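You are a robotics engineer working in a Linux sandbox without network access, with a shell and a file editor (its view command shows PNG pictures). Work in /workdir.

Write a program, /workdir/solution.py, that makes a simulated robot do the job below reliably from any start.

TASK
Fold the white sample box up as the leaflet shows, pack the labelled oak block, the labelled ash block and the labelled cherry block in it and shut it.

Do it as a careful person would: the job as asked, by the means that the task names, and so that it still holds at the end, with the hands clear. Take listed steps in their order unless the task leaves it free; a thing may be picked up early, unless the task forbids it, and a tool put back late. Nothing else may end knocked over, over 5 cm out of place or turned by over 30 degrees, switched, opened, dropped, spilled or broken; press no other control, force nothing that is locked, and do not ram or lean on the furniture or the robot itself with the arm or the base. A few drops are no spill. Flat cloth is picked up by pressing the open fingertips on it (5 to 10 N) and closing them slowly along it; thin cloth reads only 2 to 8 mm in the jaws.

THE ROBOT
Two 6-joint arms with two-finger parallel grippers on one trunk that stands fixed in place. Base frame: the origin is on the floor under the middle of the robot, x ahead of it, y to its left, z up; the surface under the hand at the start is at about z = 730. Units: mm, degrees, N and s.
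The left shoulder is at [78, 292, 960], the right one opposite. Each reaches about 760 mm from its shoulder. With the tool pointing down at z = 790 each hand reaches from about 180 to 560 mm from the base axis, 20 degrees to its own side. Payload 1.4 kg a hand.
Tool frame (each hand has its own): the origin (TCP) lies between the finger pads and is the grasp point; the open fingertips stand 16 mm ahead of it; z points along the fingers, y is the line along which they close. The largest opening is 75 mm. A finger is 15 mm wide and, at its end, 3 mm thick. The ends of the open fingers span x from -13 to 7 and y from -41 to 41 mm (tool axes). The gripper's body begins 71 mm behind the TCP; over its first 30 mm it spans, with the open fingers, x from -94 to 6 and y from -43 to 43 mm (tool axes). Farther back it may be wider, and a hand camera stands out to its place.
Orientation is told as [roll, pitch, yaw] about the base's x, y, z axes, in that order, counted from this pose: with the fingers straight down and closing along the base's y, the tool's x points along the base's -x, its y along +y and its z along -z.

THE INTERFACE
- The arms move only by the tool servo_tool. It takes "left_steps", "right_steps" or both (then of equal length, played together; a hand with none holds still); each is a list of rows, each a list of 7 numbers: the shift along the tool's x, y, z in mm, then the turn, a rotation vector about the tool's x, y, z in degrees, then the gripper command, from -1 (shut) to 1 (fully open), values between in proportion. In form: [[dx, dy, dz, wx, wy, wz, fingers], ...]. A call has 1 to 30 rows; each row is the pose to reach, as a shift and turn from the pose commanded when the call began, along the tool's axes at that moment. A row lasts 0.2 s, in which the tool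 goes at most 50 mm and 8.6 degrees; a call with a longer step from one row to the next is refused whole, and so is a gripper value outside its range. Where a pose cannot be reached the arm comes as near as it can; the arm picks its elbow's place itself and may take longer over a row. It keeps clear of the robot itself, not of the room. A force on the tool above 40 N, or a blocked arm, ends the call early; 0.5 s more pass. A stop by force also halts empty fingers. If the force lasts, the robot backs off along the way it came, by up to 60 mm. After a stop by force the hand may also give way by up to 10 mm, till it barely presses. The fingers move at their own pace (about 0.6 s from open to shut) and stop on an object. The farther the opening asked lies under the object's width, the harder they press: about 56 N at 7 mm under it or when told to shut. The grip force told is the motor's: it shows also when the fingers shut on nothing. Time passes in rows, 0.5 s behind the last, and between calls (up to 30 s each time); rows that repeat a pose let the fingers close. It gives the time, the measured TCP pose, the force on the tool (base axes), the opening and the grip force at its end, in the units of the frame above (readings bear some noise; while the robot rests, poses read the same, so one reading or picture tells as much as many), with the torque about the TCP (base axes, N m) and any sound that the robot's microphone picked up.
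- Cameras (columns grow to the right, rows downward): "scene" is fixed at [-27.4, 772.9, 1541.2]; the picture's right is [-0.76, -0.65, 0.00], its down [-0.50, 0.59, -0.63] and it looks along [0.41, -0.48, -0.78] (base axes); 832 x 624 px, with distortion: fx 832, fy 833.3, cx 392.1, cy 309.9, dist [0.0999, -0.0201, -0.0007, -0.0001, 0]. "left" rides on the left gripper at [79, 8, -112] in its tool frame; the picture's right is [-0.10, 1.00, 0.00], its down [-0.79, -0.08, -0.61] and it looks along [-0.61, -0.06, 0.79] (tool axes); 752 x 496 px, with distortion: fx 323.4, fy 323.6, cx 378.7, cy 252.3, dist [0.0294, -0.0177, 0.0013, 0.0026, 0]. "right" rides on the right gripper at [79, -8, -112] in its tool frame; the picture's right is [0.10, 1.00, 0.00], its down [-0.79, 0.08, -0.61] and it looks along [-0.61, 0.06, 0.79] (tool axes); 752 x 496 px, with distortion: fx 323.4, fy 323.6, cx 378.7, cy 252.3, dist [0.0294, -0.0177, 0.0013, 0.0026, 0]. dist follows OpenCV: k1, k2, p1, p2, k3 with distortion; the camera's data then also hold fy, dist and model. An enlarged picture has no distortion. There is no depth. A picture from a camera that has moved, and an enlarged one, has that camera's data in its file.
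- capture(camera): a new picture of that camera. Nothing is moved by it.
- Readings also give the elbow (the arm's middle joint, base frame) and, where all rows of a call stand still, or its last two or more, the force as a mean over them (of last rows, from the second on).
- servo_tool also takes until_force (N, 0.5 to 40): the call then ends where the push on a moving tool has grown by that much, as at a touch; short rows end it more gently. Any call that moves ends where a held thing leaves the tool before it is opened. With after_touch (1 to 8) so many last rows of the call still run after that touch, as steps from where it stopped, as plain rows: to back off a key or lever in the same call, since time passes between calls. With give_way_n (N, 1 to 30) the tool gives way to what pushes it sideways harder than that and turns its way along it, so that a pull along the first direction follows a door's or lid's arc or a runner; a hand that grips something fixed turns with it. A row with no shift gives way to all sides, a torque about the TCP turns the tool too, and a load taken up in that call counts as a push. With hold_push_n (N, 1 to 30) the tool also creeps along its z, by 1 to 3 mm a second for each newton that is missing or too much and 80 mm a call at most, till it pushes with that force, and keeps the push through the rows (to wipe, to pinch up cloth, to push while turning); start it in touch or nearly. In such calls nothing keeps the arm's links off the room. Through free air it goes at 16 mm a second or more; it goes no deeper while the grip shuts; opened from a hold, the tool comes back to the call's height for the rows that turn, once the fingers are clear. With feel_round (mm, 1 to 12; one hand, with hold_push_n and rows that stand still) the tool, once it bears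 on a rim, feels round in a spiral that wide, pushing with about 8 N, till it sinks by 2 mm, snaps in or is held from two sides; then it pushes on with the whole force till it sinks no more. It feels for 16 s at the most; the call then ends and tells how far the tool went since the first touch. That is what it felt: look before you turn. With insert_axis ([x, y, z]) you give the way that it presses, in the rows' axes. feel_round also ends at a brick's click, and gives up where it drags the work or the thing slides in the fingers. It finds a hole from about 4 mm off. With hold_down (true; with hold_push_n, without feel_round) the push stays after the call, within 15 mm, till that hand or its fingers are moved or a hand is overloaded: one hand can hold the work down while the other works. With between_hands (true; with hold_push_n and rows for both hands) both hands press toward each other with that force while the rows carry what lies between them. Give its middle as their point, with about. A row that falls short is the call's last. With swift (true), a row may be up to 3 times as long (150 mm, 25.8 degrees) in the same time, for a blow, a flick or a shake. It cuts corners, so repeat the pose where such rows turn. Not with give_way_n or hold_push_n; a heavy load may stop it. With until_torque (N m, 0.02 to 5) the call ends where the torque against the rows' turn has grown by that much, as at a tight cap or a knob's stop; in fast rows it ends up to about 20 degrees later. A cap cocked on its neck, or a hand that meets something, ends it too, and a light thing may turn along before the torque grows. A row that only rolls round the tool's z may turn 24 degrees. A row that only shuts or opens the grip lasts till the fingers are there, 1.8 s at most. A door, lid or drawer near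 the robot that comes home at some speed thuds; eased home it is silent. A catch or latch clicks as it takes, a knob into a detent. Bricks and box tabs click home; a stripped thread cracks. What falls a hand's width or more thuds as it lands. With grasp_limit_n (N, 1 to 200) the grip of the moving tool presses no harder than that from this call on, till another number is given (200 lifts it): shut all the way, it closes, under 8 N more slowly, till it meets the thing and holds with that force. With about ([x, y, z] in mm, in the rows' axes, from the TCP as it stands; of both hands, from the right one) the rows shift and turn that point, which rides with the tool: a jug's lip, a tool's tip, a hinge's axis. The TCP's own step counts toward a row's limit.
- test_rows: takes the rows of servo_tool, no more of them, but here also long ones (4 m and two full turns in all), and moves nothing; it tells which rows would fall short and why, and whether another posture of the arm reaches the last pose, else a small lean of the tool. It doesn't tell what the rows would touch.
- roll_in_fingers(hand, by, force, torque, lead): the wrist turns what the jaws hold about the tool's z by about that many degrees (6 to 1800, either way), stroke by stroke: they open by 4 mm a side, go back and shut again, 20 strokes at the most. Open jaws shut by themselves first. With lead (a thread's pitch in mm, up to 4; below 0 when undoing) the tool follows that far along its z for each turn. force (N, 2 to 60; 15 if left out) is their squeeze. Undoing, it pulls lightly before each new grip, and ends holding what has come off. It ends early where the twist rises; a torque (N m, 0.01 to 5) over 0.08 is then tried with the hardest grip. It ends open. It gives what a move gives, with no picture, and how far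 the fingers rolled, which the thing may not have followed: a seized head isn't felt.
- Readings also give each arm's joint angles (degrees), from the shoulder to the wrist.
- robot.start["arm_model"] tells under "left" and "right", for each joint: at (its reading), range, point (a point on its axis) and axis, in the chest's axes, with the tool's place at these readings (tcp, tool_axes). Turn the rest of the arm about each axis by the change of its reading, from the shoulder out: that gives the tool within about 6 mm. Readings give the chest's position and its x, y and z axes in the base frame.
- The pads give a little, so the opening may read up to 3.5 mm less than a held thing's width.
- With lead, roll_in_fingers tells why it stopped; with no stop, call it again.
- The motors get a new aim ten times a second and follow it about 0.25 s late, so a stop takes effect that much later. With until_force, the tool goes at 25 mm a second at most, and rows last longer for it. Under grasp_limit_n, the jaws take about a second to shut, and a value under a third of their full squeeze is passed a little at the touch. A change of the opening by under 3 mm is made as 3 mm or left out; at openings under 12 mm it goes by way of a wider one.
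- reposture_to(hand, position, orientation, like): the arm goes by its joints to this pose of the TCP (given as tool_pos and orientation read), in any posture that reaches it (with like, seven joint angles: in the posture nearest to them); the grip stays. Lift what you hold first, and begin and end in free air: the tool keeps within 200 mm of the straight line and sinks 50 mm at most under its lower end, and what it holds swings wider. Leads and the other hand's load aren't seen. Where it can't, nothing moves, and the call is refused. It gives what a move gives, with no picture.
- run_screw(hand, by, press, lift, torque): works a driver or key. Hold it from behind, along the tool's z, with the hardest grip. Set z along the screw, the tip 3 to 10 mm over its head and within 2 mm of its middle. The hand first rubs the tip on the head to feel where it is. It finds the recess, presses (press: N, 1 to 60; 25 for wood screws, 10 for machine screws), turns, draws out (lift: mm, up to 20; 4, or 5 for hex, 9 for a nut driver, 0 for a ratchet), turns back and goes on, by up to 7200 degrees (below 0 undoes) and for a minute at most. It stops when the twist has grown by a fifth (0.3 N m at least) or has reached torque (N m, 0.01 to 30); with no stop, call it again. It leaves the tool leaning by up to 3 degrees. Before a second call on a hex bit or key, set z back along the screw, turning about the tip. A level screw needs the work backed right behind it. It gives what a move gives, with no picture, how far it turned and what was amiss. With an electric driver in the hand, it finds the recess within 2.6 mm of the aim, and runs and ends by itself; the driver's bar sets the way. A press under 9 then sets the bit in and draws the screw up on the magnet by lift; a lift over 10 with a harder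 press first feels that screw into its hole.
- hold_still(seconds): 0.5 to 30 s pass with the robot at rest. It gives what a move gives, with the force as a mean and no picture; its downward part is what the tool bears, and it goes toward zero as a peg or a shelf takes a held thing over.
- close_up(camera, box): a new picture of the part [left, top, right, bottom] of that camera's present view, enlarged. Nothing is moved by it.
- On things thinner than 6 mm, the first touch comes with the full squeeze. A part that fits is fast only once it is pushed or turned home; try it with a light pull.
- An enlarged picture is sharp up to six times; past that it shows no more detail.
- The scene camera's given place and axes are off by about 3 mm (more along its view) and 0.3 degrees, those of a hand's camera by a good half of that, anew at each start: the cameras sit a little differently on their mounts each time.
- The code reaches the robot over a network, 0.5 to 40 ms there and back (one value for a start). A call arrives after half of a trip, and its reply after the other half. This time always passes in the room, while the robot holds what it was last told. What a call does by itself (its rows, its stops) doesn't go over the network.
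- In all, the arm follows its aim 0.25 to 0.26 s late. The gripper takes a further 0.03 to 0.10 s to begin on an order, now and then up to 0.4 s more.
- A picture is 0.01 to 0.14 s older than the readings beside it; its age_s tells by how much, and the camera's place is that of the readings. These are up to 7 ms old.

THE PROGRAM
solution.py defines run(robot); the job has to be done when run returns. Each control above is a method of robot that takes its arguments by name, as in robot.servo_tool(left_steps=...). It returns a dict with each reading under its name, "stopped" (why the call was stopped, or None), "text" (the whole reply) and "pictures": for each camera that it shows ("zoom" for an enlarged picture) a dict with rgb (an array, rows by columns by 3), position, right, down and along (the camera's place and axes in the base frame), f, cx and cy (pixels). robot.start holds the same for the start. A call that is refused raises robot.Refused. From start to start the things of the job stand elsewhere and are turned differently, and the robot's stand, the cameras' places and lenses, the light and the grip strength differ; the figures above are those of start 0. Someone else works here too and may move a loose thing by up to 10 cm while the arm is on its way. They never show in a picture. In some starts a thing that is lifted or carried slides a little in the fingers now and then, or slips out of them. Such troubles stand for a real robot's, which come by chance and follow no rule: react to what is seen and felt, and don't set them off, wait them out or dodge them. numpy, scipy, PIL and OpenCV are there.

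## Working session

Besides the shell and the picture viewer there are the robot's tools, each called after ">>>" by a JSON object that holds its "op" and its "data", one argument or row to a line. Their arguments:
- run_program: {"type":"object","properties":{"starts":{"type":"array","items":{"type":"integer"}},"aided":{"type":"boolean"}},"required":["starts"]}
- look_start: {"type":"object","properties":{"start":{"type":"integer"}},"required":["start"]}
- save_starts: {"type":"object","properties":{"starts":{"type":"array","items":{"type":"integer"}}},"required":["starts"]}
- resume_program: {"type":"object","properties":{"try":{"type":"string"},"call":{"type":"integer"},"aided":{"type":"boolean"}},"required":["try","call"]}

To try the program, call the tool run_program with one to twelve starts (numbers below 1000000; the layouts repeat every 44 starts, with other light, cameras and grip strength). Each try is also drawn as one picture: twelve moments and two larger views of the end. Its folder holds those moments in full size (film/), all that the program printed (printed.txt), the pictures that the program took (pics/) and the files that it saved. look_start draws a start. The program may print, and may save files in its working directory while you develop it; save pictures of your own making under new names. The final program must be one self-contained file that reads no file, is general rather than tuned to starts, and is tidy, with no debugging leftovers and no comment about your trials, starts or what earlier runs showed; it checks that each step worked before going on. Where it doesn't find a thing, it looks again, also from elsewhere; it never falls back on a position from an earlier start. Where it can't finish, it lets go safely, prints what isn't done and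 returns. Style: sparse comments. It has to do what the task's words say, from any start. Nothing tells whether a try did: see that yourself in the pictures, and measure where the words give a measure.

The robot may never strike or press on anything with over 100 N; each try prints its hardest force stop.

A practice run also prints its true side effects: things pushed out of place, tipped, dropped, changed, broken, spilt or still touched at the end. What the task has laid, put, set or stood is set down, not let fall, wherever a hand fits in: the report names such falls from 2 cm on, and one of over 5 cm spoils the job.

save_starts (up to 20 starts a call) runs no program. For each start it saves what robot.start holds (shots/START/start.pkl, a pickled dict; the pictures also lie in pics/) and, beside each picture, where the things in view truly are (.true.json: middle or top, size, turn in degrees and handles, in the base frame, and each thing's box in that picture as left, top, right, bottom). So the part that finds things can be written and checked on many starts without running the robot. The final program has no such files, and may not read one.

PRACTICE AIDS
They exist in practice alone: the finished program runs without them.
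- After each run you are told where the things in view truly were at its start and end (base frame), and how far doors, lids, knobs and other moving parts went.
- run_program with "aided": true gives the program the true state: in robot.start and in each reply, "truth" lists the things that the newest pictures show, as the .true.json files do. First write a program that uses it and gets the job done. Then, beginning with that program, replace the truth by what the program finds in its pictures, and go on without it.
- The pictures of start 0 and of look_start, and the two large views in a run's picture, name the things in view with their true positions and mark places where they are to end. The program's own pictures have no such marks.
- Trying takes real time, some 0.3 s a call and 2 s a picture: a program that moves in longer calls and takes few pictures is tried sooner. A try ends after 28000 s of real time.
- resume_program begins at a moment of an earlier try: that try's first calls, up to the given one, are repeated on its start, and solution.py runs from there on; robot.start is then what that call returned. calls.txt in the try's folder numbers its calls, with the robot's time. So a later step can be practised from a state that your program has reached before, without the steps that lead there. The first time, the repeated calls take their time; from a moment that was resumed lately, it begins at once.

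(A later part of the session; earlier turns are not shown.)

```bash
cd /workdir; cat src/place.py src/main.py src/dbg.py; cat tools/brief.py
```

```text
# ---------------------------------------------------------------- placing and holding the box

Choice = namedtuple('Choice', 'score work holds')
HOLD_WIDTH, LONGEST_LEAD = 30.0, 102.0


class Work:
    """One way for one hand to do a job on the box. Its aims are in box axes."""
    cost = 0.0

    def __init__(self, cell, arm, *manner):
        self.cell, self.arm, self.fix, self.key = cell, arm, np.eye(4), (type(self), arm, *manner)

    def strain(self, spots):
        """What it costs to have the box held at these spots."""
        return 0.0

    def perform(self, hold=None):
        """Runs the work; with a hold, the other hand presses the box down meanwhile."""
        cell, holder = self.cell, Work(self.cell, self.cell.other(self.arm))
        if hold is None:
            self.come()
            return self.run()
        bring_both(cell, self.arm, moved(cell.box, self.outline()[0]), moved(cell.box, lifted(hold, 25)))
        glance(cell, holder.arm)
        holder.touch(hold, -hold.force[2])
        holder.go(pressing(hold, -hold.force[2]))
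        self.sight()
        self.arm.brace = holder.arm, moved(cell.box, pressing(hold, -hold.force[2]))
        self.run()
        self.arm.brace = None
        holder.step_off(hold, 30)

    def frame(self):
        return T(p=UP * self.arm.floor) @ self.cell.box @ self.fix

    def go(self, *aims, **options):
        self.arm.move(*[moved(self.frame(), aim) for aim in aims], **options)

    def row(self, aim):
        self.arm.opening = aim.opening
        return self.arm.row(moved(self.frame(), aim))

    def follow(self, *aims):
        self.arm.follow([moved(self.frame(), aim) for aim in aims], step=8)

    def come(self):
        bring(self.cell, self.arm, *[moved(self.cell.box, aim) for aim in self.outline()])
        glance(self.cell, self.arm)

    def sight(self):
        """Corrects this hand's aims by what its camera sees while the other hand has the box."""
        box = self.cell.box
        with suppress(Trouble):
            glance(self.cell, self.arm)
        self.fix, self.cell.box = inv(box) @ self.cell.box, box

    def blame(self):
        """What it costs that this way, or ways like it, have failed."""
        return sum(6 * count * np.mean([a == b for a, b in zip(key, self.key)]) ** 3
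                   for key, count in self.cell.failures.items() if key[:2] == self.key[:2])

    def stand(self, aim, press, sideways=NONE):
        self.go(lifted(aim, 8), step=15, ease=True)
        self.arm.settle()
        self.go(lifted(aim, 0), *(pressing(aim, n) for n in (2, 4, 8) if n < press), pressing(aim, press, sideways), step=3)

    def touch(self, aim, press=7.0):
        """Stands on the aim, and learns from what is felt how this arm's heights are off."""
        self.stand(aim, press)
        error = self.where(aim.at)[2] - apply(pressing(aim, press).pose, aim.at)[2]
        self.arm.floor = np.clip(self.arm.floor + np.clip(error, -6, 6), -9, 9)
        note('   touch', self.arm.hand, round(error, 1), round(self.arm.floor, 1))  #D

    def step_off(self, aim, height):
        self.go(pressing(aim, 3), lifted(aim, 4), lifted(aim, height), step=15)

    def where(self, at):
        return apply(inv(self.frame()) @ self.arm.pose(), at)


def footholds(spots, opening, leans=(-15, 0, 15, 25, 35, 42)):
    return [Aim(placed((*spot, CARD), leaning(heading, lean), sole(lean)), NONE, sole(lean), opening)
            for spot in spots for heading in range(-180, 180, 15) for lean in leans]


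def capped(margin):
    return np.minimum(margin, 25) + 0.05 * margin


class Holds:
    """The aims at which the other hand may press on the box while the work is at these points of its outline."""

    def __init__(self, aims, press, during=slice(None), card=None):
        self.aims, self.press, self.during, self.card = aims, press, during, card
        self.stack = stacked([pressing(aim, 1.0) for aim in aims])
        self.spots = np.array([apply(aim.pose, aim.at) for aim in aims])

    def reachable(self, cell, box, arm):
        aims = moved(box, self.stack._replace(force=self.stack.force * self.press))
        near = np.flatnonzero(arm.kin.inverse(aims.pose)[1] > 0)
        aims = Aim(*(column[near] for column in aims))
        press = self.press * np.minimum(1, LONGEST_LEAD / loaded(cell, arm, aims)[2])
        margin, led, _ = loaded(cell, arm, aims._replace(force=aims.force * press[:, None] / self.press))
        cost = 5 * np.arccos(-aims.pose[:, 2, 2].clip(-1, 1)) + 0.5 * (self.press - press)
        good = np.flatnonzero(margin > 0)
        return near[good], margin[good], cost[good], press[good], balls(arm, aims.pose[good], aims.opening[good]), led[good]

    def best(self, reachable, work, own, ahead, card, ceiling, floor):
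        index, margin, cost, press, centres, led = reachable
        best, own, ahead = (floor, None), own[self.during], ahead[self.during]
        if not len(index):
            return best
        margin = np.minimum(margin, between(centres, own) - 8)
        cost = cost + (work.strain(self.spots[index]) if self.card is None else 0)
        for i in np.argsort(cost - capped(margin))[:60]:
            if min(ceiling, capped(margin[i]) - cost[i]) <= best[0]:
                break
            m = min(margin[i], 2 * apart(centres[i:i + 1], card)[0],
                    between(np.array([led[i], centres[i]]), np.r_[own, ahead]).min() - 4)
            if min(ceiling, capped(m) - cost[i]) > best[0]:
                best = min(ceiling, capped(m) - cost[i]), self.aims[index[i]]._replace(force=-UP * press[i])
        return best


def standing_on(spots, press):
    return Holds(footholds(spots, HOLD_WIDTH), press)


class Job:
    """The ways of doing one job, and what the other hand has to do meanwhile."""

    def __init__(self, cell, works, moving=(), sweep=(), *holds):
        self.cell, self.works, self.holds = cell, works, holds
        self.outlines = {arm: stacked([aim for work in works if work.arm is arm for aim in work.outline()])
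                         for arm in {work.arm for work in works}}
        self.still = card_points(cell.angles, [name for name in PANELS if name not in moving])
        self.swept = np.concatenate([self.still] + [card_points({**cell.angles, **angles}, moving) for angles in sweep])

    def rate_works(self, box):
        rated = []
        for arm, outline in self.outlines.items():
            works = [work for work in self.works if work.arm is arm]
            aims = moved(box, outline)
            margin, led, lead = loaded(self.cell, arm, aims)
            centres = balls(arm, aims.pose, aims.opening)
            margin = np.minimum(margin, (125 - lead) / 2).reshape(len(works), -1).min(1)
            for work, m, own, ahead in zip(works, margin, np.split(centres, len(works)), np.split(led, len(works))):
                if m > 0:
                    m = min(m, 3 * apart(own, apply(box, self.still)).min() + 10)
                rated.append((capped(m) - work.cost - work.blame(), work, own, ahead))
        return sorted(rated, key=lambda item: -item[0])

    def rate(self, box, only=None):
        best, reachable = Choice(-99.0, None, ()), {}
        for score, work, own, ahead in self.rate_works(box)[:16]:
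            if score <= best.score or only not in (None, work):
                continue
            other, chosen = self.cell.other(work.arm), []
            for holds in self.holds:
                if (holds, other) not in reachable:
                    reachable[holds, other] = holds.reachable(self.cell, box, other)
                card = apply(box, self.swept if holds.card is None else holds.card)
                score, hold = holds.best(reachable[holds, other], work, own, ahead, card, score, best.score)
                if hold is None:
                    break
                chosen.append(hold)
            else:
                best = Choice(score, work, chosen)
        return best


class Both:
    """A job that is to be done where the next one has room too."""

    def __init__(self, first, second):
        self.first, self.second = first, second

    def rate(self, box):
        choice = self.first.rate(box)
        return choice if choice.score < -10 else choice._replace(score=min(choice.score, self.second.rate(box).score))


def fits(cell, box, points):
    """By how much the box at that place clears the leaflet and the board, and stays on the table."""
    points = apply(box, points)
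    margins = [outside(apply(inv(frame), points), low, high).min() for frame, low, high in cell.obstacles.values()]
    return min(margins + [apply(box, (0, 50, 0))[0] - cell.table_edge - 50])


def better_place(cell, job, least):
    """The nearest place for the box where the job has room to spare."""
    points = card_points(cell.angles, above=-9)[:-1:3]
    here = vec(*cell.box[:2, 3], yaw_of(cell.box))
    yaws = range(-36, 37, 9) if standing(cell) else here[2:]
    grid = np.array([(x, y, yaw) for x in range(330, 520, 15) for y in range(0, 300, 25) for yaw in yaws], float)
    grid = grid[np.argsort(np.linalg.norm((grid - here) * (1, 0.6, 2.2), axis=1))]
    best, tried = (least, None), []
    for place in grid:
        box = flat_pose(*place)
        margin = fits(cell, box, points)
        if margin < 12 or any(np.abs((place - p) / (16, 26, 10)).max() < 1 and s < -25 for p, s in tried):
            continue
        if min(fits(cell, blend(cell.box, box, share), points) for share in (0.33, 0.67)) < min(6, fits(cell, cell.box, points) - 3):
            continue
        score = job.rate(box).score
        tried.append((place, score))
        score = min(score, 1.3 * margin)
        if score > best[0]:
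            best = (score, box)
        if best[1] is not None and best[0] > 21 - len(tried) / 12 or len(tried) > 200:
            break
    note('   searched', len(tried), round(best[0]), best[1] is not None and (best[1][:2, 3], round(yaw_of(best[1]))))  #D
    return best[1]


def standing(cell):
    return [name for name in ('side+', 'side-') if cell.angles[name] > 50]


def best_on_way(cell, job, goal):
    """Of the job's ways, the one with most room while the box goes to the goal."""
    scores = {}
    for share in (0, 0.5, 1):
        for score, work, *_ in job.rate_works(blend(cell.box, goal, share)):
            scores[work] = min(score, scores.get(work, 99))
    return max(scores.items(), key=lambda item: item[1])


class Wall(Work):
    """Grasps a side wall from above, and leaves it as upright as it will stay."""

    def __init__(self, cell, arm, name, along, flip, lean):
        super().__init__(cell, arm, along, flip, lean)
        self.name, self.side, self.cost = name, np.sign(PANELS[name][1][0]), abs(lean) / 8 + abs(along) / 20
        self.grasp = placed((self.side * 96.5, along, 26 if cell.locked else 19), leaning(90 * flip, lean), sole(lean))

    @classmethod
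    def ways(cls, cell, name, leans):
        return [cls(cell, arm, name, along, flip, lean)
                for arm in cell.arms.values() for along in (-35, 0, 35) for flip in (1, -1) for lean in leans]

    def aim(self, angle=90.0, opening=1.0):
        return Aim(about(vec(self.side * 96.5, 0, 1.5), (0, self.side * (90 - angle), 0)) @ self.grasp, NONE, NONE, opening)

    def astride(self, height):
        splay = 47 * cos(self.cell.angles[self.name])
        opening = abs(splay) + (28 if self.cell.locked else 36)
        return moved(T(p=(self.side * splay / 2, 0, height)), self.aim(90, opening))

    def outline(self):
        return [self.astride(55), self.astride(0)]

    def take(self):
        self.go(self.astride(36), self.astride(0), step=15, ease=True)
        self.go(self.aim(90, 14), hold=1, grasp_limit_n=200)
        self.arm.grip(0.0, grasp_limit_n=45)
        told(self, 'wall')  #D
        if self.arm.read('opening') > 8:
            raise Trouble('the jaws have not closed on the wall')

    def leave(self):
        angle = 90 if self.cell.locked else 96
        self.go(self.aim(angle), hold=1)
        self.go(self.aim(angle, 28), hold=1)
        self.go(lifted(self.aim(90, 28), 60), step=15)

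    def run(self):
        self.take()
        self.leave()


def carry(cell, goal):
    """Takes the box by a standing side and slides it to the goal, or as far toward it as a hand can."""
    jobs = [Job(cell, Wall.ways(cell, name, (-30, -15, 0, 15, 30)), family(name)) for name in standing(cell)]
    for share in (1.0, 0.6, 0.3):
        end = blend(cell.box, goal, share)
        wall, score = max((best_on_way(cell, job, end) for job in jobs), key=lambda option: option[1])
        if score > 2:
            break
    else:
        return slide(cell, goal)
    note('  carry', wall.arm.hand, wall.name, wall.key[2:], round(score), share)  #D
    park(cell, cell.other(wall.arm))
    wall.come()
    wall.take()
    cell.box = end
    wall.go(wall.aim(), step=15, turn=4, ease=True)
    wall.arm.settle()
    wall.leave()


class Slide(Work):
    """Shifts the box under two fingertips, which can't turn it."""
    PRESS = 8.0

    def __init__(self, cell, arm, hold):
        super().__init__(cell, arm)
        self.hold, self.cost = hold, 20 + 20 * hold.pose[2, 2]

    def outline(self):
        return [lifted(self.hold, 30), pressing(self.hold, self.PRESS)]


def slide(cell, goal):
    way = goal[:3, 3] - cell.box[:3, 3]
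    end, holds = T(p=1.15 * way) @ cell.box, footholds([(0, 0), (0, 40), (0, -30)], 70, (0, 15, 25, 35))
    hand, score = best_on_way(cell, Job(cell, [Slide(cell, arm, hold) for arm in cell.arms.values() for hold in holds]), end)
    note('  slide', hand.arm.hand, round(score))  #D
    if score < -3:
        raise Trouble('the box is out of reach')
    park(cell, cell.other(hand.arm))
    hand.come()
    hand.stand(hand.hold, hand.PRESS)
    cell.box = end
    hand.go(pressing(hand.hold, hand.PRESS, 2.8 * way / max(np.linalg.norm(way), 6) @ end[:3, :3]), step=12, hold=1)
    hand.step_off(hand.hold, 60)
    cell.box = T(p=-0.15 * way) @ end


def let_go(cell):
    for arm in cell.arms.values():
        arm.brace, arm.laden = None, False
    for arm in sorted(cell.arms.values(), key=lambda arm: np.linalg.norm(arm.force)):
        if apply(arm.pose(), TIP)[2] < TABLE + 60 or apart(balls(arm, arm.pose()[None], arm.opening), cell.card()) < 5:
            with suppress(Trouble):
                arm.move(Aim(arm.pose()))
            with suppress(Trouble):
                arm.grip(75.0, hold=1, grasp_limit_n=200)
            with suppress(Trouble):
                retreat(cell, arm, 70)


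def attempt(cell, action, *worked):
    """Whether the action ran through; lets go if not, and looks at what has come of it."""
    try:
        action()
        through = True
    except Trouble as trouble:
        note('TROUBLE', trouble); peek(cell)  #D
        let_go(cell)
        through = False
    check(cell, *worked)
    return through


def arrange(cell, job, least=8.0):
    """How to do the job; the box is slid elsewhere first if the arms have too little room."""
    for _ in range(5):
        choice = job.rate(cell.box)
        goal = None if choice.score >= least else better_place(cell, job, choice.score + 3)
        if goal is None:
            break
        attempt(cell, lambda: (carry if standing(cell) else slide)(cell, goal), *standing(cell))
        least -= 1.5
    else:
        choice = job.rate(cell.box)
    if choice.score < -4 - 6 * cell.failures.total():
        raise Trouble('the arms have no room at the box')
    cell.chosen = choice.work.key
    tell(cell, choice)  #D
    return choice


def perform(cell, job, worked, least=4.0):
    checkpoint(cell)  #D
    _, work, holds = arrange(cell, job, least)
    return attempt(cell, lambda: work.perform(*holds), *worked)

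# ---------------------------------------------------------------- the job

STEPS = [('finding the things', survey), ('folding the sides up', fold_sides), ('folding the ears in', fold_ears),
         ('raising the front wall', raise_front), ('locking the front wall', roll_front),
         ("folding the lid's flaps", fold_lid_flaps), ('packing the blocks', pack), ('shutting the lid', shut)]


def run(robot):
    cell, steps = Cell(robot), list(STEPS)  #F
    cell, steps = begin(robot, list(STEPS))  #D
    try:
        while steps:
            stage(cell, steps)  #D
            steps[0][1](cell)
            steps.pop(0)
        print('The box is folded, packed and shut.')
    except (Trouble, robot.Refused) as trouble:
        print('Not done: %s (%s).' % (', '.join(name for name, _ in steps), trouble))
        let_go(cell)
    for arm in cell.arms.values():
        with suppress(Trouble):
            park(cell, arm)
    finish(cell)  #D

# ---------------------------------------------------------------- dev harness
import pickle, os, time, traceback, resource
np.set_printoptions(suppress=True,linewidth=170,precision=1)
TN={'front wall':'front','wall top':'top','inner wall':'inner','back wall':'back','lid':'lid','lid flap':'tuck'}
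for w,t in(('left','-'),('right','+')): TN.update({w+' side':'side'+t,w+' front ear':'front ear'+t,w+' back ear':'back ear'+t,w+' lid wing':'wing'+t})
short=lambda n:n.replace('front ear','fe').replace('back ear','be')
class Spy:
    def __init__(s,robot):
        s.r=robot; s.start=robot.start; s.Refused=robot.Refused; s.log=[]; s.n=0; s.pic=0; s.ang={}; s.said={}; s.box=None; s.pic0=0; s.blocks={}; s.t=0; s.aided='truth' in robot.start; s.ck={}; s.step=0
    def __getattr__(s,name):
        def call(**kw):
            r=getattr(s.r,name)(**kw); s.n+=1; s.t=r.get('time',s.t); s.pic+=bool(r.get('pictures'))
            if r.get('pictures'):
                for t in r.get('truth') or []:
                    n=t['name'].replace('white sample box ','')
                    if n in TN: s.ang[TN[n]]=t['now']
                    if n=='white sample box': s.box=t
                    if 'block' in n: s.blocks[n[9:-6]]=t
            d={k:v for k,v in r.items() if k not in('pictures','text')}; d['kind']=name+' '+kw.get('camera',''); d['n']=s.n; d['pic']=s.pic
            d['arms']={h:{k:np.copy(v) for k,v in vars(a).items() if k in('offset','bias','opening','sent','q','side','torque','force')} for h,a in s.cell.arms.items()}
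            d['box']=s.cell.box.copy(); d['angles']=dict(s.cell.angles); d['mount']={k:v.copy() for k,v in s.cell.mount_errors.items()}; s.log.append(d)
            if r.get('stopped') or r.get('heard'): note('  !!',(r.get('stopped') or '')[:75],r.get('heard') or '')
            m=re.search(r'.{0,60}(would meet|short by).{0,110}',r.get('text') or '')
            if m: note('  !!',m[0])
            return r
        return call
SPY=None; LOG=open('log.txt','w'); T0=time.time()
def note(*a): print(SPY.n if SPY else 0,*a,file=LOG,flush=True)
def changes():
    new={n:round(v) for n,v in SPY.ang.items() if abs(v-SPY.said.get(n,0))>1.6}; SPY.said.update(new); b=SPY.box
    bb=b and (*map(round,b['centre'][:2]),round(b['yaw']),b['tilt']); old=SPY.said.get(0,(0,0,0,0)); ch=bb and np.abs(np.subtract(bb,old)).max()>1
    if ch: SPY.said[0]=bb
    return ' '.join(f'{short(n)}={v}' for n,v in new.items())+(' box%s'%(bb,) if ch else '')
def peek(c,cam='scene'):
    c.zoom() if cam=='scene' else c.robot.capture(camera=cam); note('   peek p%d'%SPY.pic,changes())
def told(w,tag,pic=False):
    if pic and SPY.aided: w.cell.zoom() if pic=='scene' else w.cell.robot.capture(camera=w.arm.hand)
    note('  ',tag,'g',w.arm.read('opening'),w.arm.read('grasp_force'),*([np.round(w.tip(),1),np.round(w.tip(-1),1)] if hasattr(w,'tip') else []),('p%d '%SPY.pic+changes()) if pic and SPY.aided else '')
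def boxerr(c):
    b=SPY.box
    return np.r_[c.box[:2,3]-b['centre'][:2],yaw_of(c.box)-b['yaw']] if b else np.r_[c.box[:2,3],yaw_of(c.box)]
def report(c,views,worked,doubts):
    f,sh=support(c,views); tb=lambda n:bend_of(SPY.ang,n) if n in SPY.ang and (n!='inner' or 'top' in SPY.ang) else None
    bad=' '.join(f'{short(n)}:{bend_of(c.angles,n):.0f}/{tb(n):.0f}' for n in CREASES if n!='top' and tb(n) is not None and abs(bend_of(c.angles,n)-tb(n))>5)
    note(f'check p{SPY.pic} t{SPY.t:.0f} sup {f:.0f} {sh:.2f} err',boxerr(c),' '.join(f'{short(n)}~{bend_of(c.angles,n):.1f}+-{doubts[n]:.1f}' for n in worked),'|',changes(),'BAD '+bad if bad else '')
def glanced(c,views,last):
    D=inv(last)@c.box; note('  glance p%d'%SPY.pic,np.r_[D[:2,3],yaw_of(D)],'sup %.0f %.2f'%support(c,views[:1]))
def calibrated(c,views,frame,score):
    note('calibrated',[v.name[0] for v in views].count('l'),[v.name[0] for v in views].count('r'),'err',boxerr(c),'leaflet',frame[:2,3],round(score),'slip',np.round(np.std([v.slip for v in views if v.arm],0),2).tolist(),'min share %.2f'%min(support(c,[v])[1] for v in views))
    for h,a in c.arms.items(): note('  ',h,a.offset,c.mount_errors[h])
def spotted(c,view,blocks):
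    def e(b):
        t=min(SPY.blocks.items(),key=lambda t:np.linalg.norm(b.pose[:2,3]-t[1]['centre'][:2]),default=None)
        return (t[0],b.pose[:3,3]-t[1]['centre'],round(wrap(yaw_of(b.pose)-t[1]['yaw']))) if t else (b.pose[:3,3],round(yaw_of(b.pose)))
    note('  blocks p%d'%SPY.pic,*[x for b in blocks for x in (b.name,*e(b),'m%.0f'%b.misfit,';')])
def tell(c,ch):
    w=ch.work; note('DO',type(w).__name__,getattr(w,'name',''),w.arm.hand,[float(x) for x in w.key[2:]],'score',round(ch.score),*[x for h in ch.holds for x in ('hold',apply(h.pose,h.at)[:2],h.pose[:3,2],h.force[2].round())],'at',np.r_[c.box[:2,3],yaw_of(c.box)].round())
def checkpoint(c):
    SPY.ck[SPY.n]=pickle.dumps(dict(cell={k:v for k,v in vars(c).items() if k not in('robot','arms','failures','chosen')},arms={h:{k:v for k,v in vars(a).items() if k not in('cell','kin','brace')} for h,a in c.arms.items()},step=SPY.step,pic=SPY.pic))
    note('-- ck')
    if LIMIT and SPY.n>LIMIT: raise KeyError('limit')
def stage(c,steps):
    SPY.step=len(STEPS)-STEPS.index(steps[0]); note('==',steps[0][0],'t%.0f'%SPY.t,'cpu%.0f wall%.0f'%(time.process_time(),time.time()-T0)); checkpoint(c)
def begin(robot,steps):
    global SPY
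    SPY=Spy(robot)
    if RESUME:
        old=pickle.load(open(f'/workdir/runs/{RESUME[0]}/ck.pkl','rb')); SPY.start=old['start']; SPY.n=RESUME[1]; SPY.ck={k:v for k,v in old['ck'].items() if k<=SPY.n}; st=pickle.loads(old['ck'][SPY.n])
    c=SPY.cell=Cell(SPY)
    if RESUME:
        vars(c).update(st['cell']); steps=steps[RESUME[2] if len(RESUME)>2 else -st['step']:]
        for h,a in c.arms.items(): vars(a).update(st['arms'][h])
    if STOP: steps=steps[:len(steps)-(len(STEPS)-STOP)]
    return c,steps
def finish(c):
    peek(c); note('END t%.0f cpu%.0f wall%.0f mem%d'%(SPY.t,time.process_time(),time.time()-T0,resource.getrusage(0).ru_maxrss/1000))
_run=run
def run(robot):
    try: _run(robot)
    except Exception: note(traceback.format_exc()); print(traceback.format_exc()[-600:])
    finally:
        pickle.dump(SPY.log,open('log.pkl','wb')); pickle.dump(dict(start=SPY.start,ck=SPY.ck),open('ck.pkl','wb'))
RESUME=None; STOP=0; LIMIT=0
# one line per stroke: python3 tools/brief.py run_start [from_call [to_call]]
import sys,re
a=int(sys.argv[2]) if len(sys.argv)>2 else 0; b=int(sys.argv[3]) if len(sys.argv)>3 else 99999
out=[]
for l in open(f'/workdir/runs/{sys.argv[1]}/log.txt'):
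    m=re.match(r'(\d+) +(.*)',l.rstrip())
    if not m: out.append('\n'+l.rstrip()[:120]); continue
    n,t=int(m[1]),m[2]
    if not a<=n<=b or re.match('-- ck|glance|touch|level|searched|blocks|left|right|calib',t): continue
    t=re.sub(r'\s+',' ',t); t=re.sub(r'\.0\b','',t); t=re.sub(r'(\d)\.(?=[ \]])',r'\1',t)
    if t.startswith('DO'): out.append('\n%d '%n+re.sub(r'hold.*at','at',t[3:]).replace(', ',',').replace('left','L').replace('right','R').replace('score ','s').replace('front ear','fe').replace('back ear','be'))
    elif t.startswith('check'): out.append('> '+' '.join(re.findall(r'\S+~-?\d+',t))+(' '+re.search('BAD.*',t)[0] if 'BAD' in t else ''))
    elif re.match('==|carry|slide|pack|END|board',t): out.append('\n%d '%n+t)
    elif t.startswith('peek'): out.append(t[5:])
    elif re.match('!!|TROUBLE',t): out.append(t[:60])
    else: out.append(re.sub(r' box\(.*\)','',re.sub(r'\[.*\] ?| p\d+|g ','',t)).strip()+';')
print(' '.join(out))
```

```bash
cd /workdir; for s in 3 5 14; do echo "=========== $s"; awk '/== raising/{f=1} f' runs/085_start$s/log.txt | head -1; n=$(grep '== raising' runs/085_start$s/log.txt | cut -d' ' -f1); python3 tools/brief.py 085_start$s $((n-1)) | cut -c1-900; done
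```

```text
=========== 3
421 == raising the front wall t738 cpu49 wall831
> fe-~92 side-~84 
421 == raising the front wall t738 cpu49 wall831 
421 carry left side+ (0, -1, 0) 27 1 wall 2.1 51.4; > side+~83 side-~82 
441 FrontPinch inner L [-15,1,0,0] s2 at [317 227 9] shut 49.7 12.5; slid 46.9 0.1; top 42.8 10.7 p130 inner=28 top=7 side+=84; > inner~9 
465 carry left side+ (0, -1, 0) 28 1 wall 2.1 50.7; > side+~83 side-~83 
485 Raise front R [-15,1,10,14] s20 at [323 180 28] edge 30.7 1.3; up 30.7 1.8 p143 front=30 inner=25 top=12; grasp 2.1 51.1 p144 front=52 inner=9 top=0 side+=81; stood 2.1 51 p145 front=81 side+=79 fe+=88; deep 2.9 17.6 p146 front=72 top=7 fe+=85; bent 3.9 17.2 p147 front=30 inner=21 top=50 fe+=79; > front~38 inner~39 
528 == locking the front wall t962 cpu114 wall1184 
528 carry left side+ (0, -1, 0) 28 1 wall 2.1 50.2; > side+~84 side-~83 
548 Roll front R [-40,1,10,8] s12 at [368 148 36] rolled 43.3 4.1 p160 side-=86 front=86 inner=80 fe-=89 top=53 side+=86 fe+=89; hard 37.8 47.2; hard 37.7 45.6; hard 37.5 45.5; hard 37.4 44.1; hard 37.1 43; hard 37 41.7; hard 36.8 41.8; hard 36.7 41.6; hard 36.3 49.3; hard 36.1 48.7; open 75 0 p161 side-=82 front=52 inner=74 top=20 side+=84 fe+=82; > front~47 inner~97 
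598 carry left side+ (0, -1, 0) 26 1 wall 2.1 51.4; !! w 1 (row 1: the arm can't take that pose from this postur > side+~83 side-~82 
619 carry left side+ (0, -1, 0) 26 1 wall 2.1 50.3; > side+~83 side-~82 
638 Roll front R [-40,1,10,0] s2 at [397 100 27] rolled 42.7 0.9 p179 side-=92 front=87 inner=83 fe-=115 top=30 fe+=89; hard 26.5 43.8; down 27.9 11.7 p180 front=91 inner=105 fe-=110 top=11 fe+=95; hard 23.7 50.8; down 24.8 12.6 p181 inner=108 fe-=103 top=17 fe+=93; hard 15.5 50.7; down 13.6 6.9 p182 side-=87 inner=123 fe-=90 top=46 side+=87 fe+=90; hard 8.5 39.3; held 8.3 38.7 p185 inner=120 top=59; ridge 8.3 38.9 p186; presser; down 8.3 38.6 p187; presser; open 74.5 0.3 p188 side-=82 front=57 inner=76 fe-=88 top=34 side+=84 fe+=84; > front~50 inner~111 
711 carry left side+ (0, -1, 0) 26 1 wall 2.1 51.4; > side+~84 side-~83 
730 carry left side- (0, -1, 0) 27 1 wall 2.1 50.7; > side+~83 side-~83 
751 Roll front R [-40,1,20,0] s6 at [422 131 27] rolled 42.4 0.1 p206 side-=92 front=80 inner=78 fe-=121 fe+=88; hard 23.7 50.8; !! stopped in row 4 (right hand): the arm was blocked (hand  TROUBLE the right arm was stopped p207 front=86 inner=104 fe-=116 top=8 box(423, 134, 28, 0) > front~47 inner~97 BAD fe+:82/89 
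797 Roll front R [-40,1,20,8] s8 at [421 135 27] rolled 42.8 1 p215 side-=92 front=87 inner=98 fe-=106 top=22; hard 29.1 51.2; down 29.3 8.2 p216 front=91 inner=104 fe-=102 top=26 fe+=93; hard 8.5 49.3; down 9.2 10.6 p217 side-=88 inner=120 fe-=90 top=59 side+=88 fe+=90; hard 8.3 51.1; !! , approached as far as the arm can: row 11 (row 11: the a TROUBLE the left arm was stopped p218 !! ch, approached as far as the arm can: row 1 (row 1: the a !! ch, approached as far as the arm can: row 1 (row 1: the a !! ch, approached as far as the arm can: row 1 (row 1: the a > front~48 inner~112 
852 Roll front R [-20,1,20,0] s2 at [421 134 27] rolled 42.4 0 p226 side-=92 front=80 inner=80 fe-=118 fe+=88; hard 24.5 50.9; !! stopped in row 5 (right hand): the arm was blocked (hand  TROUBLE the right arm was stopped p227 front=88 inner=105 fe-=114 top=8 box(422, 137, 28, 0) > front~47 inner~98 
899 carry left side- (0, -1, 0) 26 1 wall 2.1 51.2; > side+~84 side-~83 BAD front:46/52 
919 Roll front L [40,1,0,0] s7 at [363 157 37] rolled 42.6 2.6 p240 side-=92 front=90 inner=94 fe-=113 top=21 side+=85 fe+=90; hard 33.9 50.2; down 34.4 10.2 p241 inner=102 fe-=105 fe+=95; hard 21.6 41.5; !! stopped in row 3 (left hand): the held thing left the too down 12 5 p242 side-=88 inner=122 fe-=90 top=54 side+=88 fe+=90; hard 8.7 50.3; held 8.3 50.9 p245 top=58; ridge 8.3 51.1 p246; presser; down 9 10.8 p247 inner=119 top=61; presser; open 75 0.1 p248 side-=82 front=56 inner=76 fe-=88 top=34 side+=84 fe+=83; > front~48 inner~112 BAD fe+:88/83 p252 
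992 END t1821 cpu622 wall3627 mem490
=========== 5
392 == raising the front wall t655 cpu41 wall789
> fe-~95 side-~82 
392 == raising the front wall t655 cpu41 wall789 
392 FrontPinch inner R [-15,1,0,0] s-1 at [387 25 9] shut 53.3 8.4; slid 47.1 4; top 45.6 8 p120 top=7 inner=29 fe+=95; > inner~11 
413 Raise front R [0,1,10,14] s24 at [387 25 9] edge 30.4 2.2; up 30.1 2 p128 front=33 top=12 inner=26; grasp 2.2 52.1 p129 front=50 top=1 inner=11; stood 2.2 52.1 p130 front=85 top=-2 inner=6; deep 2.8 15.9 p131 front=72 top=6 inner=8; bent 4 16.4 p132 front=32 top=46 inner=23; > front~43 inner~36 
455 == locking the front wall t782 cpu92 wall979 
455 carry left side- (0, -1, 0) 26 1 wall 2.2 52; > side+~83 side-~82 
474 Roll front R [-40,1,20,0] s17 at [396 104 27] rolled 44.3 16.3 p145 side-=84 fe-=89 front=87 top=33 inner=94; hard 40.6 46.4; hard 40.3 45.2; hard 39.4 50.1; hard 39.7 51.8; hard 38.8 47.1; hard 38.8 47.5; hard 38.4 45.6; hard 38.8 48.4; hard 37.8 43.2; hard 37.8 42.7; open 74.7 0.1 p146 side-=82 front=56 top=10 inner=78; > front~46 inner~93 BAD front:47/52 
526 carry left side- (0, -1, 0) 26 1 wall 2.2 51.9; > side+~83 side-~82 
544 Roll front R [-40,1,20,8] s15 at [425 153 37] rolled 42.2 1.4 p159 side-=92 fe-=111 front=90 top=20 inner=96 fe+=90; hard 28.2 52.3; down 28.8 10.4 p160 fe-=104 inner=106 fe+=93; hard 14.9 23.9; down 12.7 4.9 p161 side-=88 fe-=90 top=53 inner=121 side+=88 fe+=90; hard 8.4 44.8; held 8.4 45 p164 top=59; ridge 8.4 44.4 p165; presser; down 9 12.5 p166 top=63 inner=117; presser; open 74.7 0 p167 side-=83 fe-=88 front=57 top=34 inner=78 side+=84 fe+=88; > front~49 inner~112 BAD front:50/57 fe-:96/88 
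611 carry left side- (0, -1, 0) 28 1 wall 2.2 52.6; > side+~83 side-~82 
631 Roll front R [-40,1,20,8] s6 at [439 128 36] rolled 42.2 0.1 p180 side-=92 fe-=124 front=80 top=36 fe+=90; hard 22 52.1; !! stopped in row 4 (right hand): the arm was blocked (hand  TROUBLE the right arm was stopped p181 fe-=119 front=83 top=18 inner=95 box(440, 127, 36, 0) > front~50 inner~100 
677 carry left side- (0, -1, 0) 27 1 wall 2.2 52.1; > side+~83 side-~82 
697 Roll front R [-40,1,20,0] s5 at [439 129 36] rolled 41.9 0 p194 side-=92 fe-=123 front=83 top=26 inner=86; hard 24.5 51.7; !! stopped in row 4 (right hand): the arm was blocked (hand  TROUBLE the right arm was stopped p195 fe-=117 front=86 top=7 inner=105 > front~47 inner~100 
745 carry left side+ (0, -1, 15) 26 1 wall 2.2 51.7; > side+~84 side-~82 
764 Roll front L [40,1,0,0] s5 at [360 175 36] rolled 42.5 0.5 p208 side-=92 fe-=123 front=80 top=23 inner=90; hard 26.7 45; down 27 11.7 p209 fe-=116 top=12 inner=102; hard 23.2 51.4; down 23.9 11.7 p210 fe-=113 front=83 inner=104; hard 22.6 44.5; down 22.3 9.2 p211 fe-=109; hard 16.7 52; down 17.7 11.6 p212 front=88; hard 16.1 52.2; down 16.7 10 p213 fe-=102 top=15 inner=108; hard 12.1 51.9; down 13 11.8 p214 fe-=98 inner=114; hard 10.2 51.6; down 10.5 9.2 p215 side-=86 fe-=90 top=19 inner=121 side+=86; hard 7.4 51.9; down 8.1 11.7 p216 front=90 top=26 inner=125; hard 7.4 51.6; down 7.8 10.6 p217 top=29; hard 6.8 52.1; down 7.4 12.8 p218 side-=88 inner=128 side+=88 fe+=90; held 7.8 10.9 p221; ridge 7.8 11.7 p222 inner=126; presser; down 8.4 13.1 p223 top=60 back=-14 inner=116 wing-=-2; presser; open 75 0.1 p224 front=81 top=36 back=0 inner=91; > front~45 inner~118 BAD front:45/52 inner
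889 Roll front L [20,1,0,0] s-1 at [366 171 36] rolled 42.5 0 p232 side-=92 fe-=120 front=77 top=35 side+=87 fe+=95; hard 22.3 51.9; down 22.9 10.6 p233 fe-=113 front=74 top=31 inner=87 fe+=88; hard 20.1 52; down 20.8 10.9 p234 top=33 inner=85; hard 19.2 44.6; down 18.9 9 p235 fe-=110 top=36 inner=82; hard 0 39.7; open 74.7 0 p236 side-=82 fe-=96 front=13 top=49 inner=122 side+=84; > front~55 inner~66 BAD front:55/20 inner:66/111 tuck:16/0 be+:3/88 wing+:-5/1 fe-:108/96 be-:2/92 > front~97 inner~163 BAD front:97/20 inner:164/111 tuck:16/0 fe+:94/88 be+:-1/88 wing+:-5/1 fe-:90/96 be-:2/92 wing-:22/-2 p243 
955 END t1724 cpu605 wall3577 mem474
=========== 14
534 == raising the front wall t993 cpu69 wall1112
> fe-~93 side-~83 
534 == raising the front wall t993 cpu69 wall1112 
534 carry left side+ (0, -1, 0) 27 1 wall 2.1 54; > side+~83 side-~83 
552 FrontPinch inner L [-15,1,0,0] s-1 at [387 174 18] shut 49.4 11.5; slid 45.8 2.7; top 42 15 p165 top=5 inner=31; > inner~11 
576 carry left side+ (0, -1, 0) 28 1 wall 2.1 54.1; > side+~83 side-~82 
595 Raise front R [15,1,10,14] s17 at [371 176 -9] edge 30.2 2; up 30 0.9 p178 front=32 top=13 inner=29; grasp 2.1 53.9 p179 front=68 top=-6 inner=-3; stood 2.1 54.3 p180 front=91 top=-2 inner=-1; deep 2.5 16.3 p181 front=71 top=4 inner=11; bent 2.5 16.7 p182 front=26 top=14 inner=60; > front~40 inner~33 
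639 == locking the front wall t1188 cpu106 wall1390 
639 carry left side+ (0, -1, 0) 28 1 wall 2.1 54.6; > side+~84 side-~83 
659 Roll front R [-40,1,20,8] s18 at [400 174 27] rolled 42.2 1.2 p195 fe-=89 front=81 inner=64 fe+=89; hard 34.4 53.1; hard 34.2 52.2; hard 33.8 49.4; hard 33.8 49.1; !! stopped in row 3 (right hand): the held thing left the to hard 5.7 53.7; down 5.9 11.7 p196 side-=78 front=90 top=-2 inner=11 fe+=91; hard 5 53.9; down 5.5 12.9 p197; hard 5.9 54.1; down 5.9 7.1 p198; hard 5.2 53.9; down 5.7 12.5 p199; hard 5.9 53.8; down 5.7 7.7 p200; hard 5 54.5; down 5.5 10.6 p201 inner=9; held 5.7 11.5 p204; !! stopped in row 18 (left hand): the arm was blocked; the c TROUBLE the left arm was stopped p205 front=83 inner=6 box(415, 177, 28, 0) > front~98 inner~184 BAD front:98/52 inner:185/26 
759 carry left side+ (0, -1, 0) 27 1 wall 2.1 54.1; > side+~83 side-~78 
779 carry left side+ (0, -1, 0) 27 1 wall 2.1 54.1; > side+~83 side-~78 
799 Reroll front R [40,1,-10,0] s2 at [385 104 -36] hard 2.1 53.6; open 75 0 p223 front=39; > front~40 inner~25 
826 carry left side+ (0, -1, 0) 27 1 wall 2.1 53.5; > side+~83 side-~78 
845 Roll front R [-40,1,20,0] s12 at [400 149 18] rolled 43.5 4.7 p236 side-=84 front=88 top=8 inner=114 fe+=89; hard 41.6 43.4; hard 41.2 51.9; hard 40.9 50.4; hard 40.7 50.1; hard 40.5 49.4; hard 40.5 48.5; hard 40.3 47.2; hard 40.3 47.2; hard 39.9 45.4; hard 39.9 45.5; open 75 0.3 p237 side-=82 front=55 top=0 inner=79; > front~47 inner~78 BAD front:47/52 
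895 carry left side+ (35, -1, 0) 26 1 wall 2.1 53.9; > side+~84 side-~82 
913 carry left side+ (35, -1, 0) 26 1 wall 2.1 54.2; > side+~84 side-~82 
932 Roll front R [-20,1,20,8] s2 at [416 148 27] rolled 42.2 1.6 p255 side-=86 front=90 top=10 inner=128 side+=86; hard 8.4 54.3; held 8.4 54.3 p258 side-=88 top=58 inner=121 side+=88; ridge 8.4 53.8 p259; presser; down 9 12 p260 top=64 inner=116; presser; open 74.5 0.2 p261 side-=83 front=58 top=35 inner=76 side+=84; > front~49 inner~112 
987 carry left side+ (0, -1, 15) 26 1 wall 2.1 54; > side+~84 side-~83 
1006 carry left side+ (0, -1, 15) 26 1 wall 2.1 54.2; > side+~84 side-~83 
1024 Roll front R [-40,1,20,0] s7 at [431 123 36] rolled 42.4 0 p279 side-=92 fe-=118 front=77 top=37 inner=78 side+=90 fe+=110; hard 0 38.4; !! stopped in row 5 (right hand): the arm was blocked (hand  TROUBLE the right arm was stopped p280 side-=90 fe-=92 front=52 top=41 inner=82 fe+=87 box(443, 130, 38, 0) > front~48 inner~116 BAD fe+:97/88 
1072 carry left side+ (0, -1, 15) 26 1 wall 2.1 53.8; > side+~84 side-~83 BAD fe+:96/88 
1092 Roll front R [-20,1,20,0] s1 at [414 95 36] rolled 42.4 0 p293 side-=92 fe-=122 front=76 side+=90 fe+=111; hard 0 37.7; !! stopped in row 5 (right hand): the arm was blocked (hand  TROUBLE the right arm was stopped p294 side-=88 fe-=90 front=51 top=44 side+=88 fe+=87 box(426, 102, 37, 0) > front~41 inner~116 p298 side+=84 
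1142 END t2213 cpu823 wall4136 mem434
```

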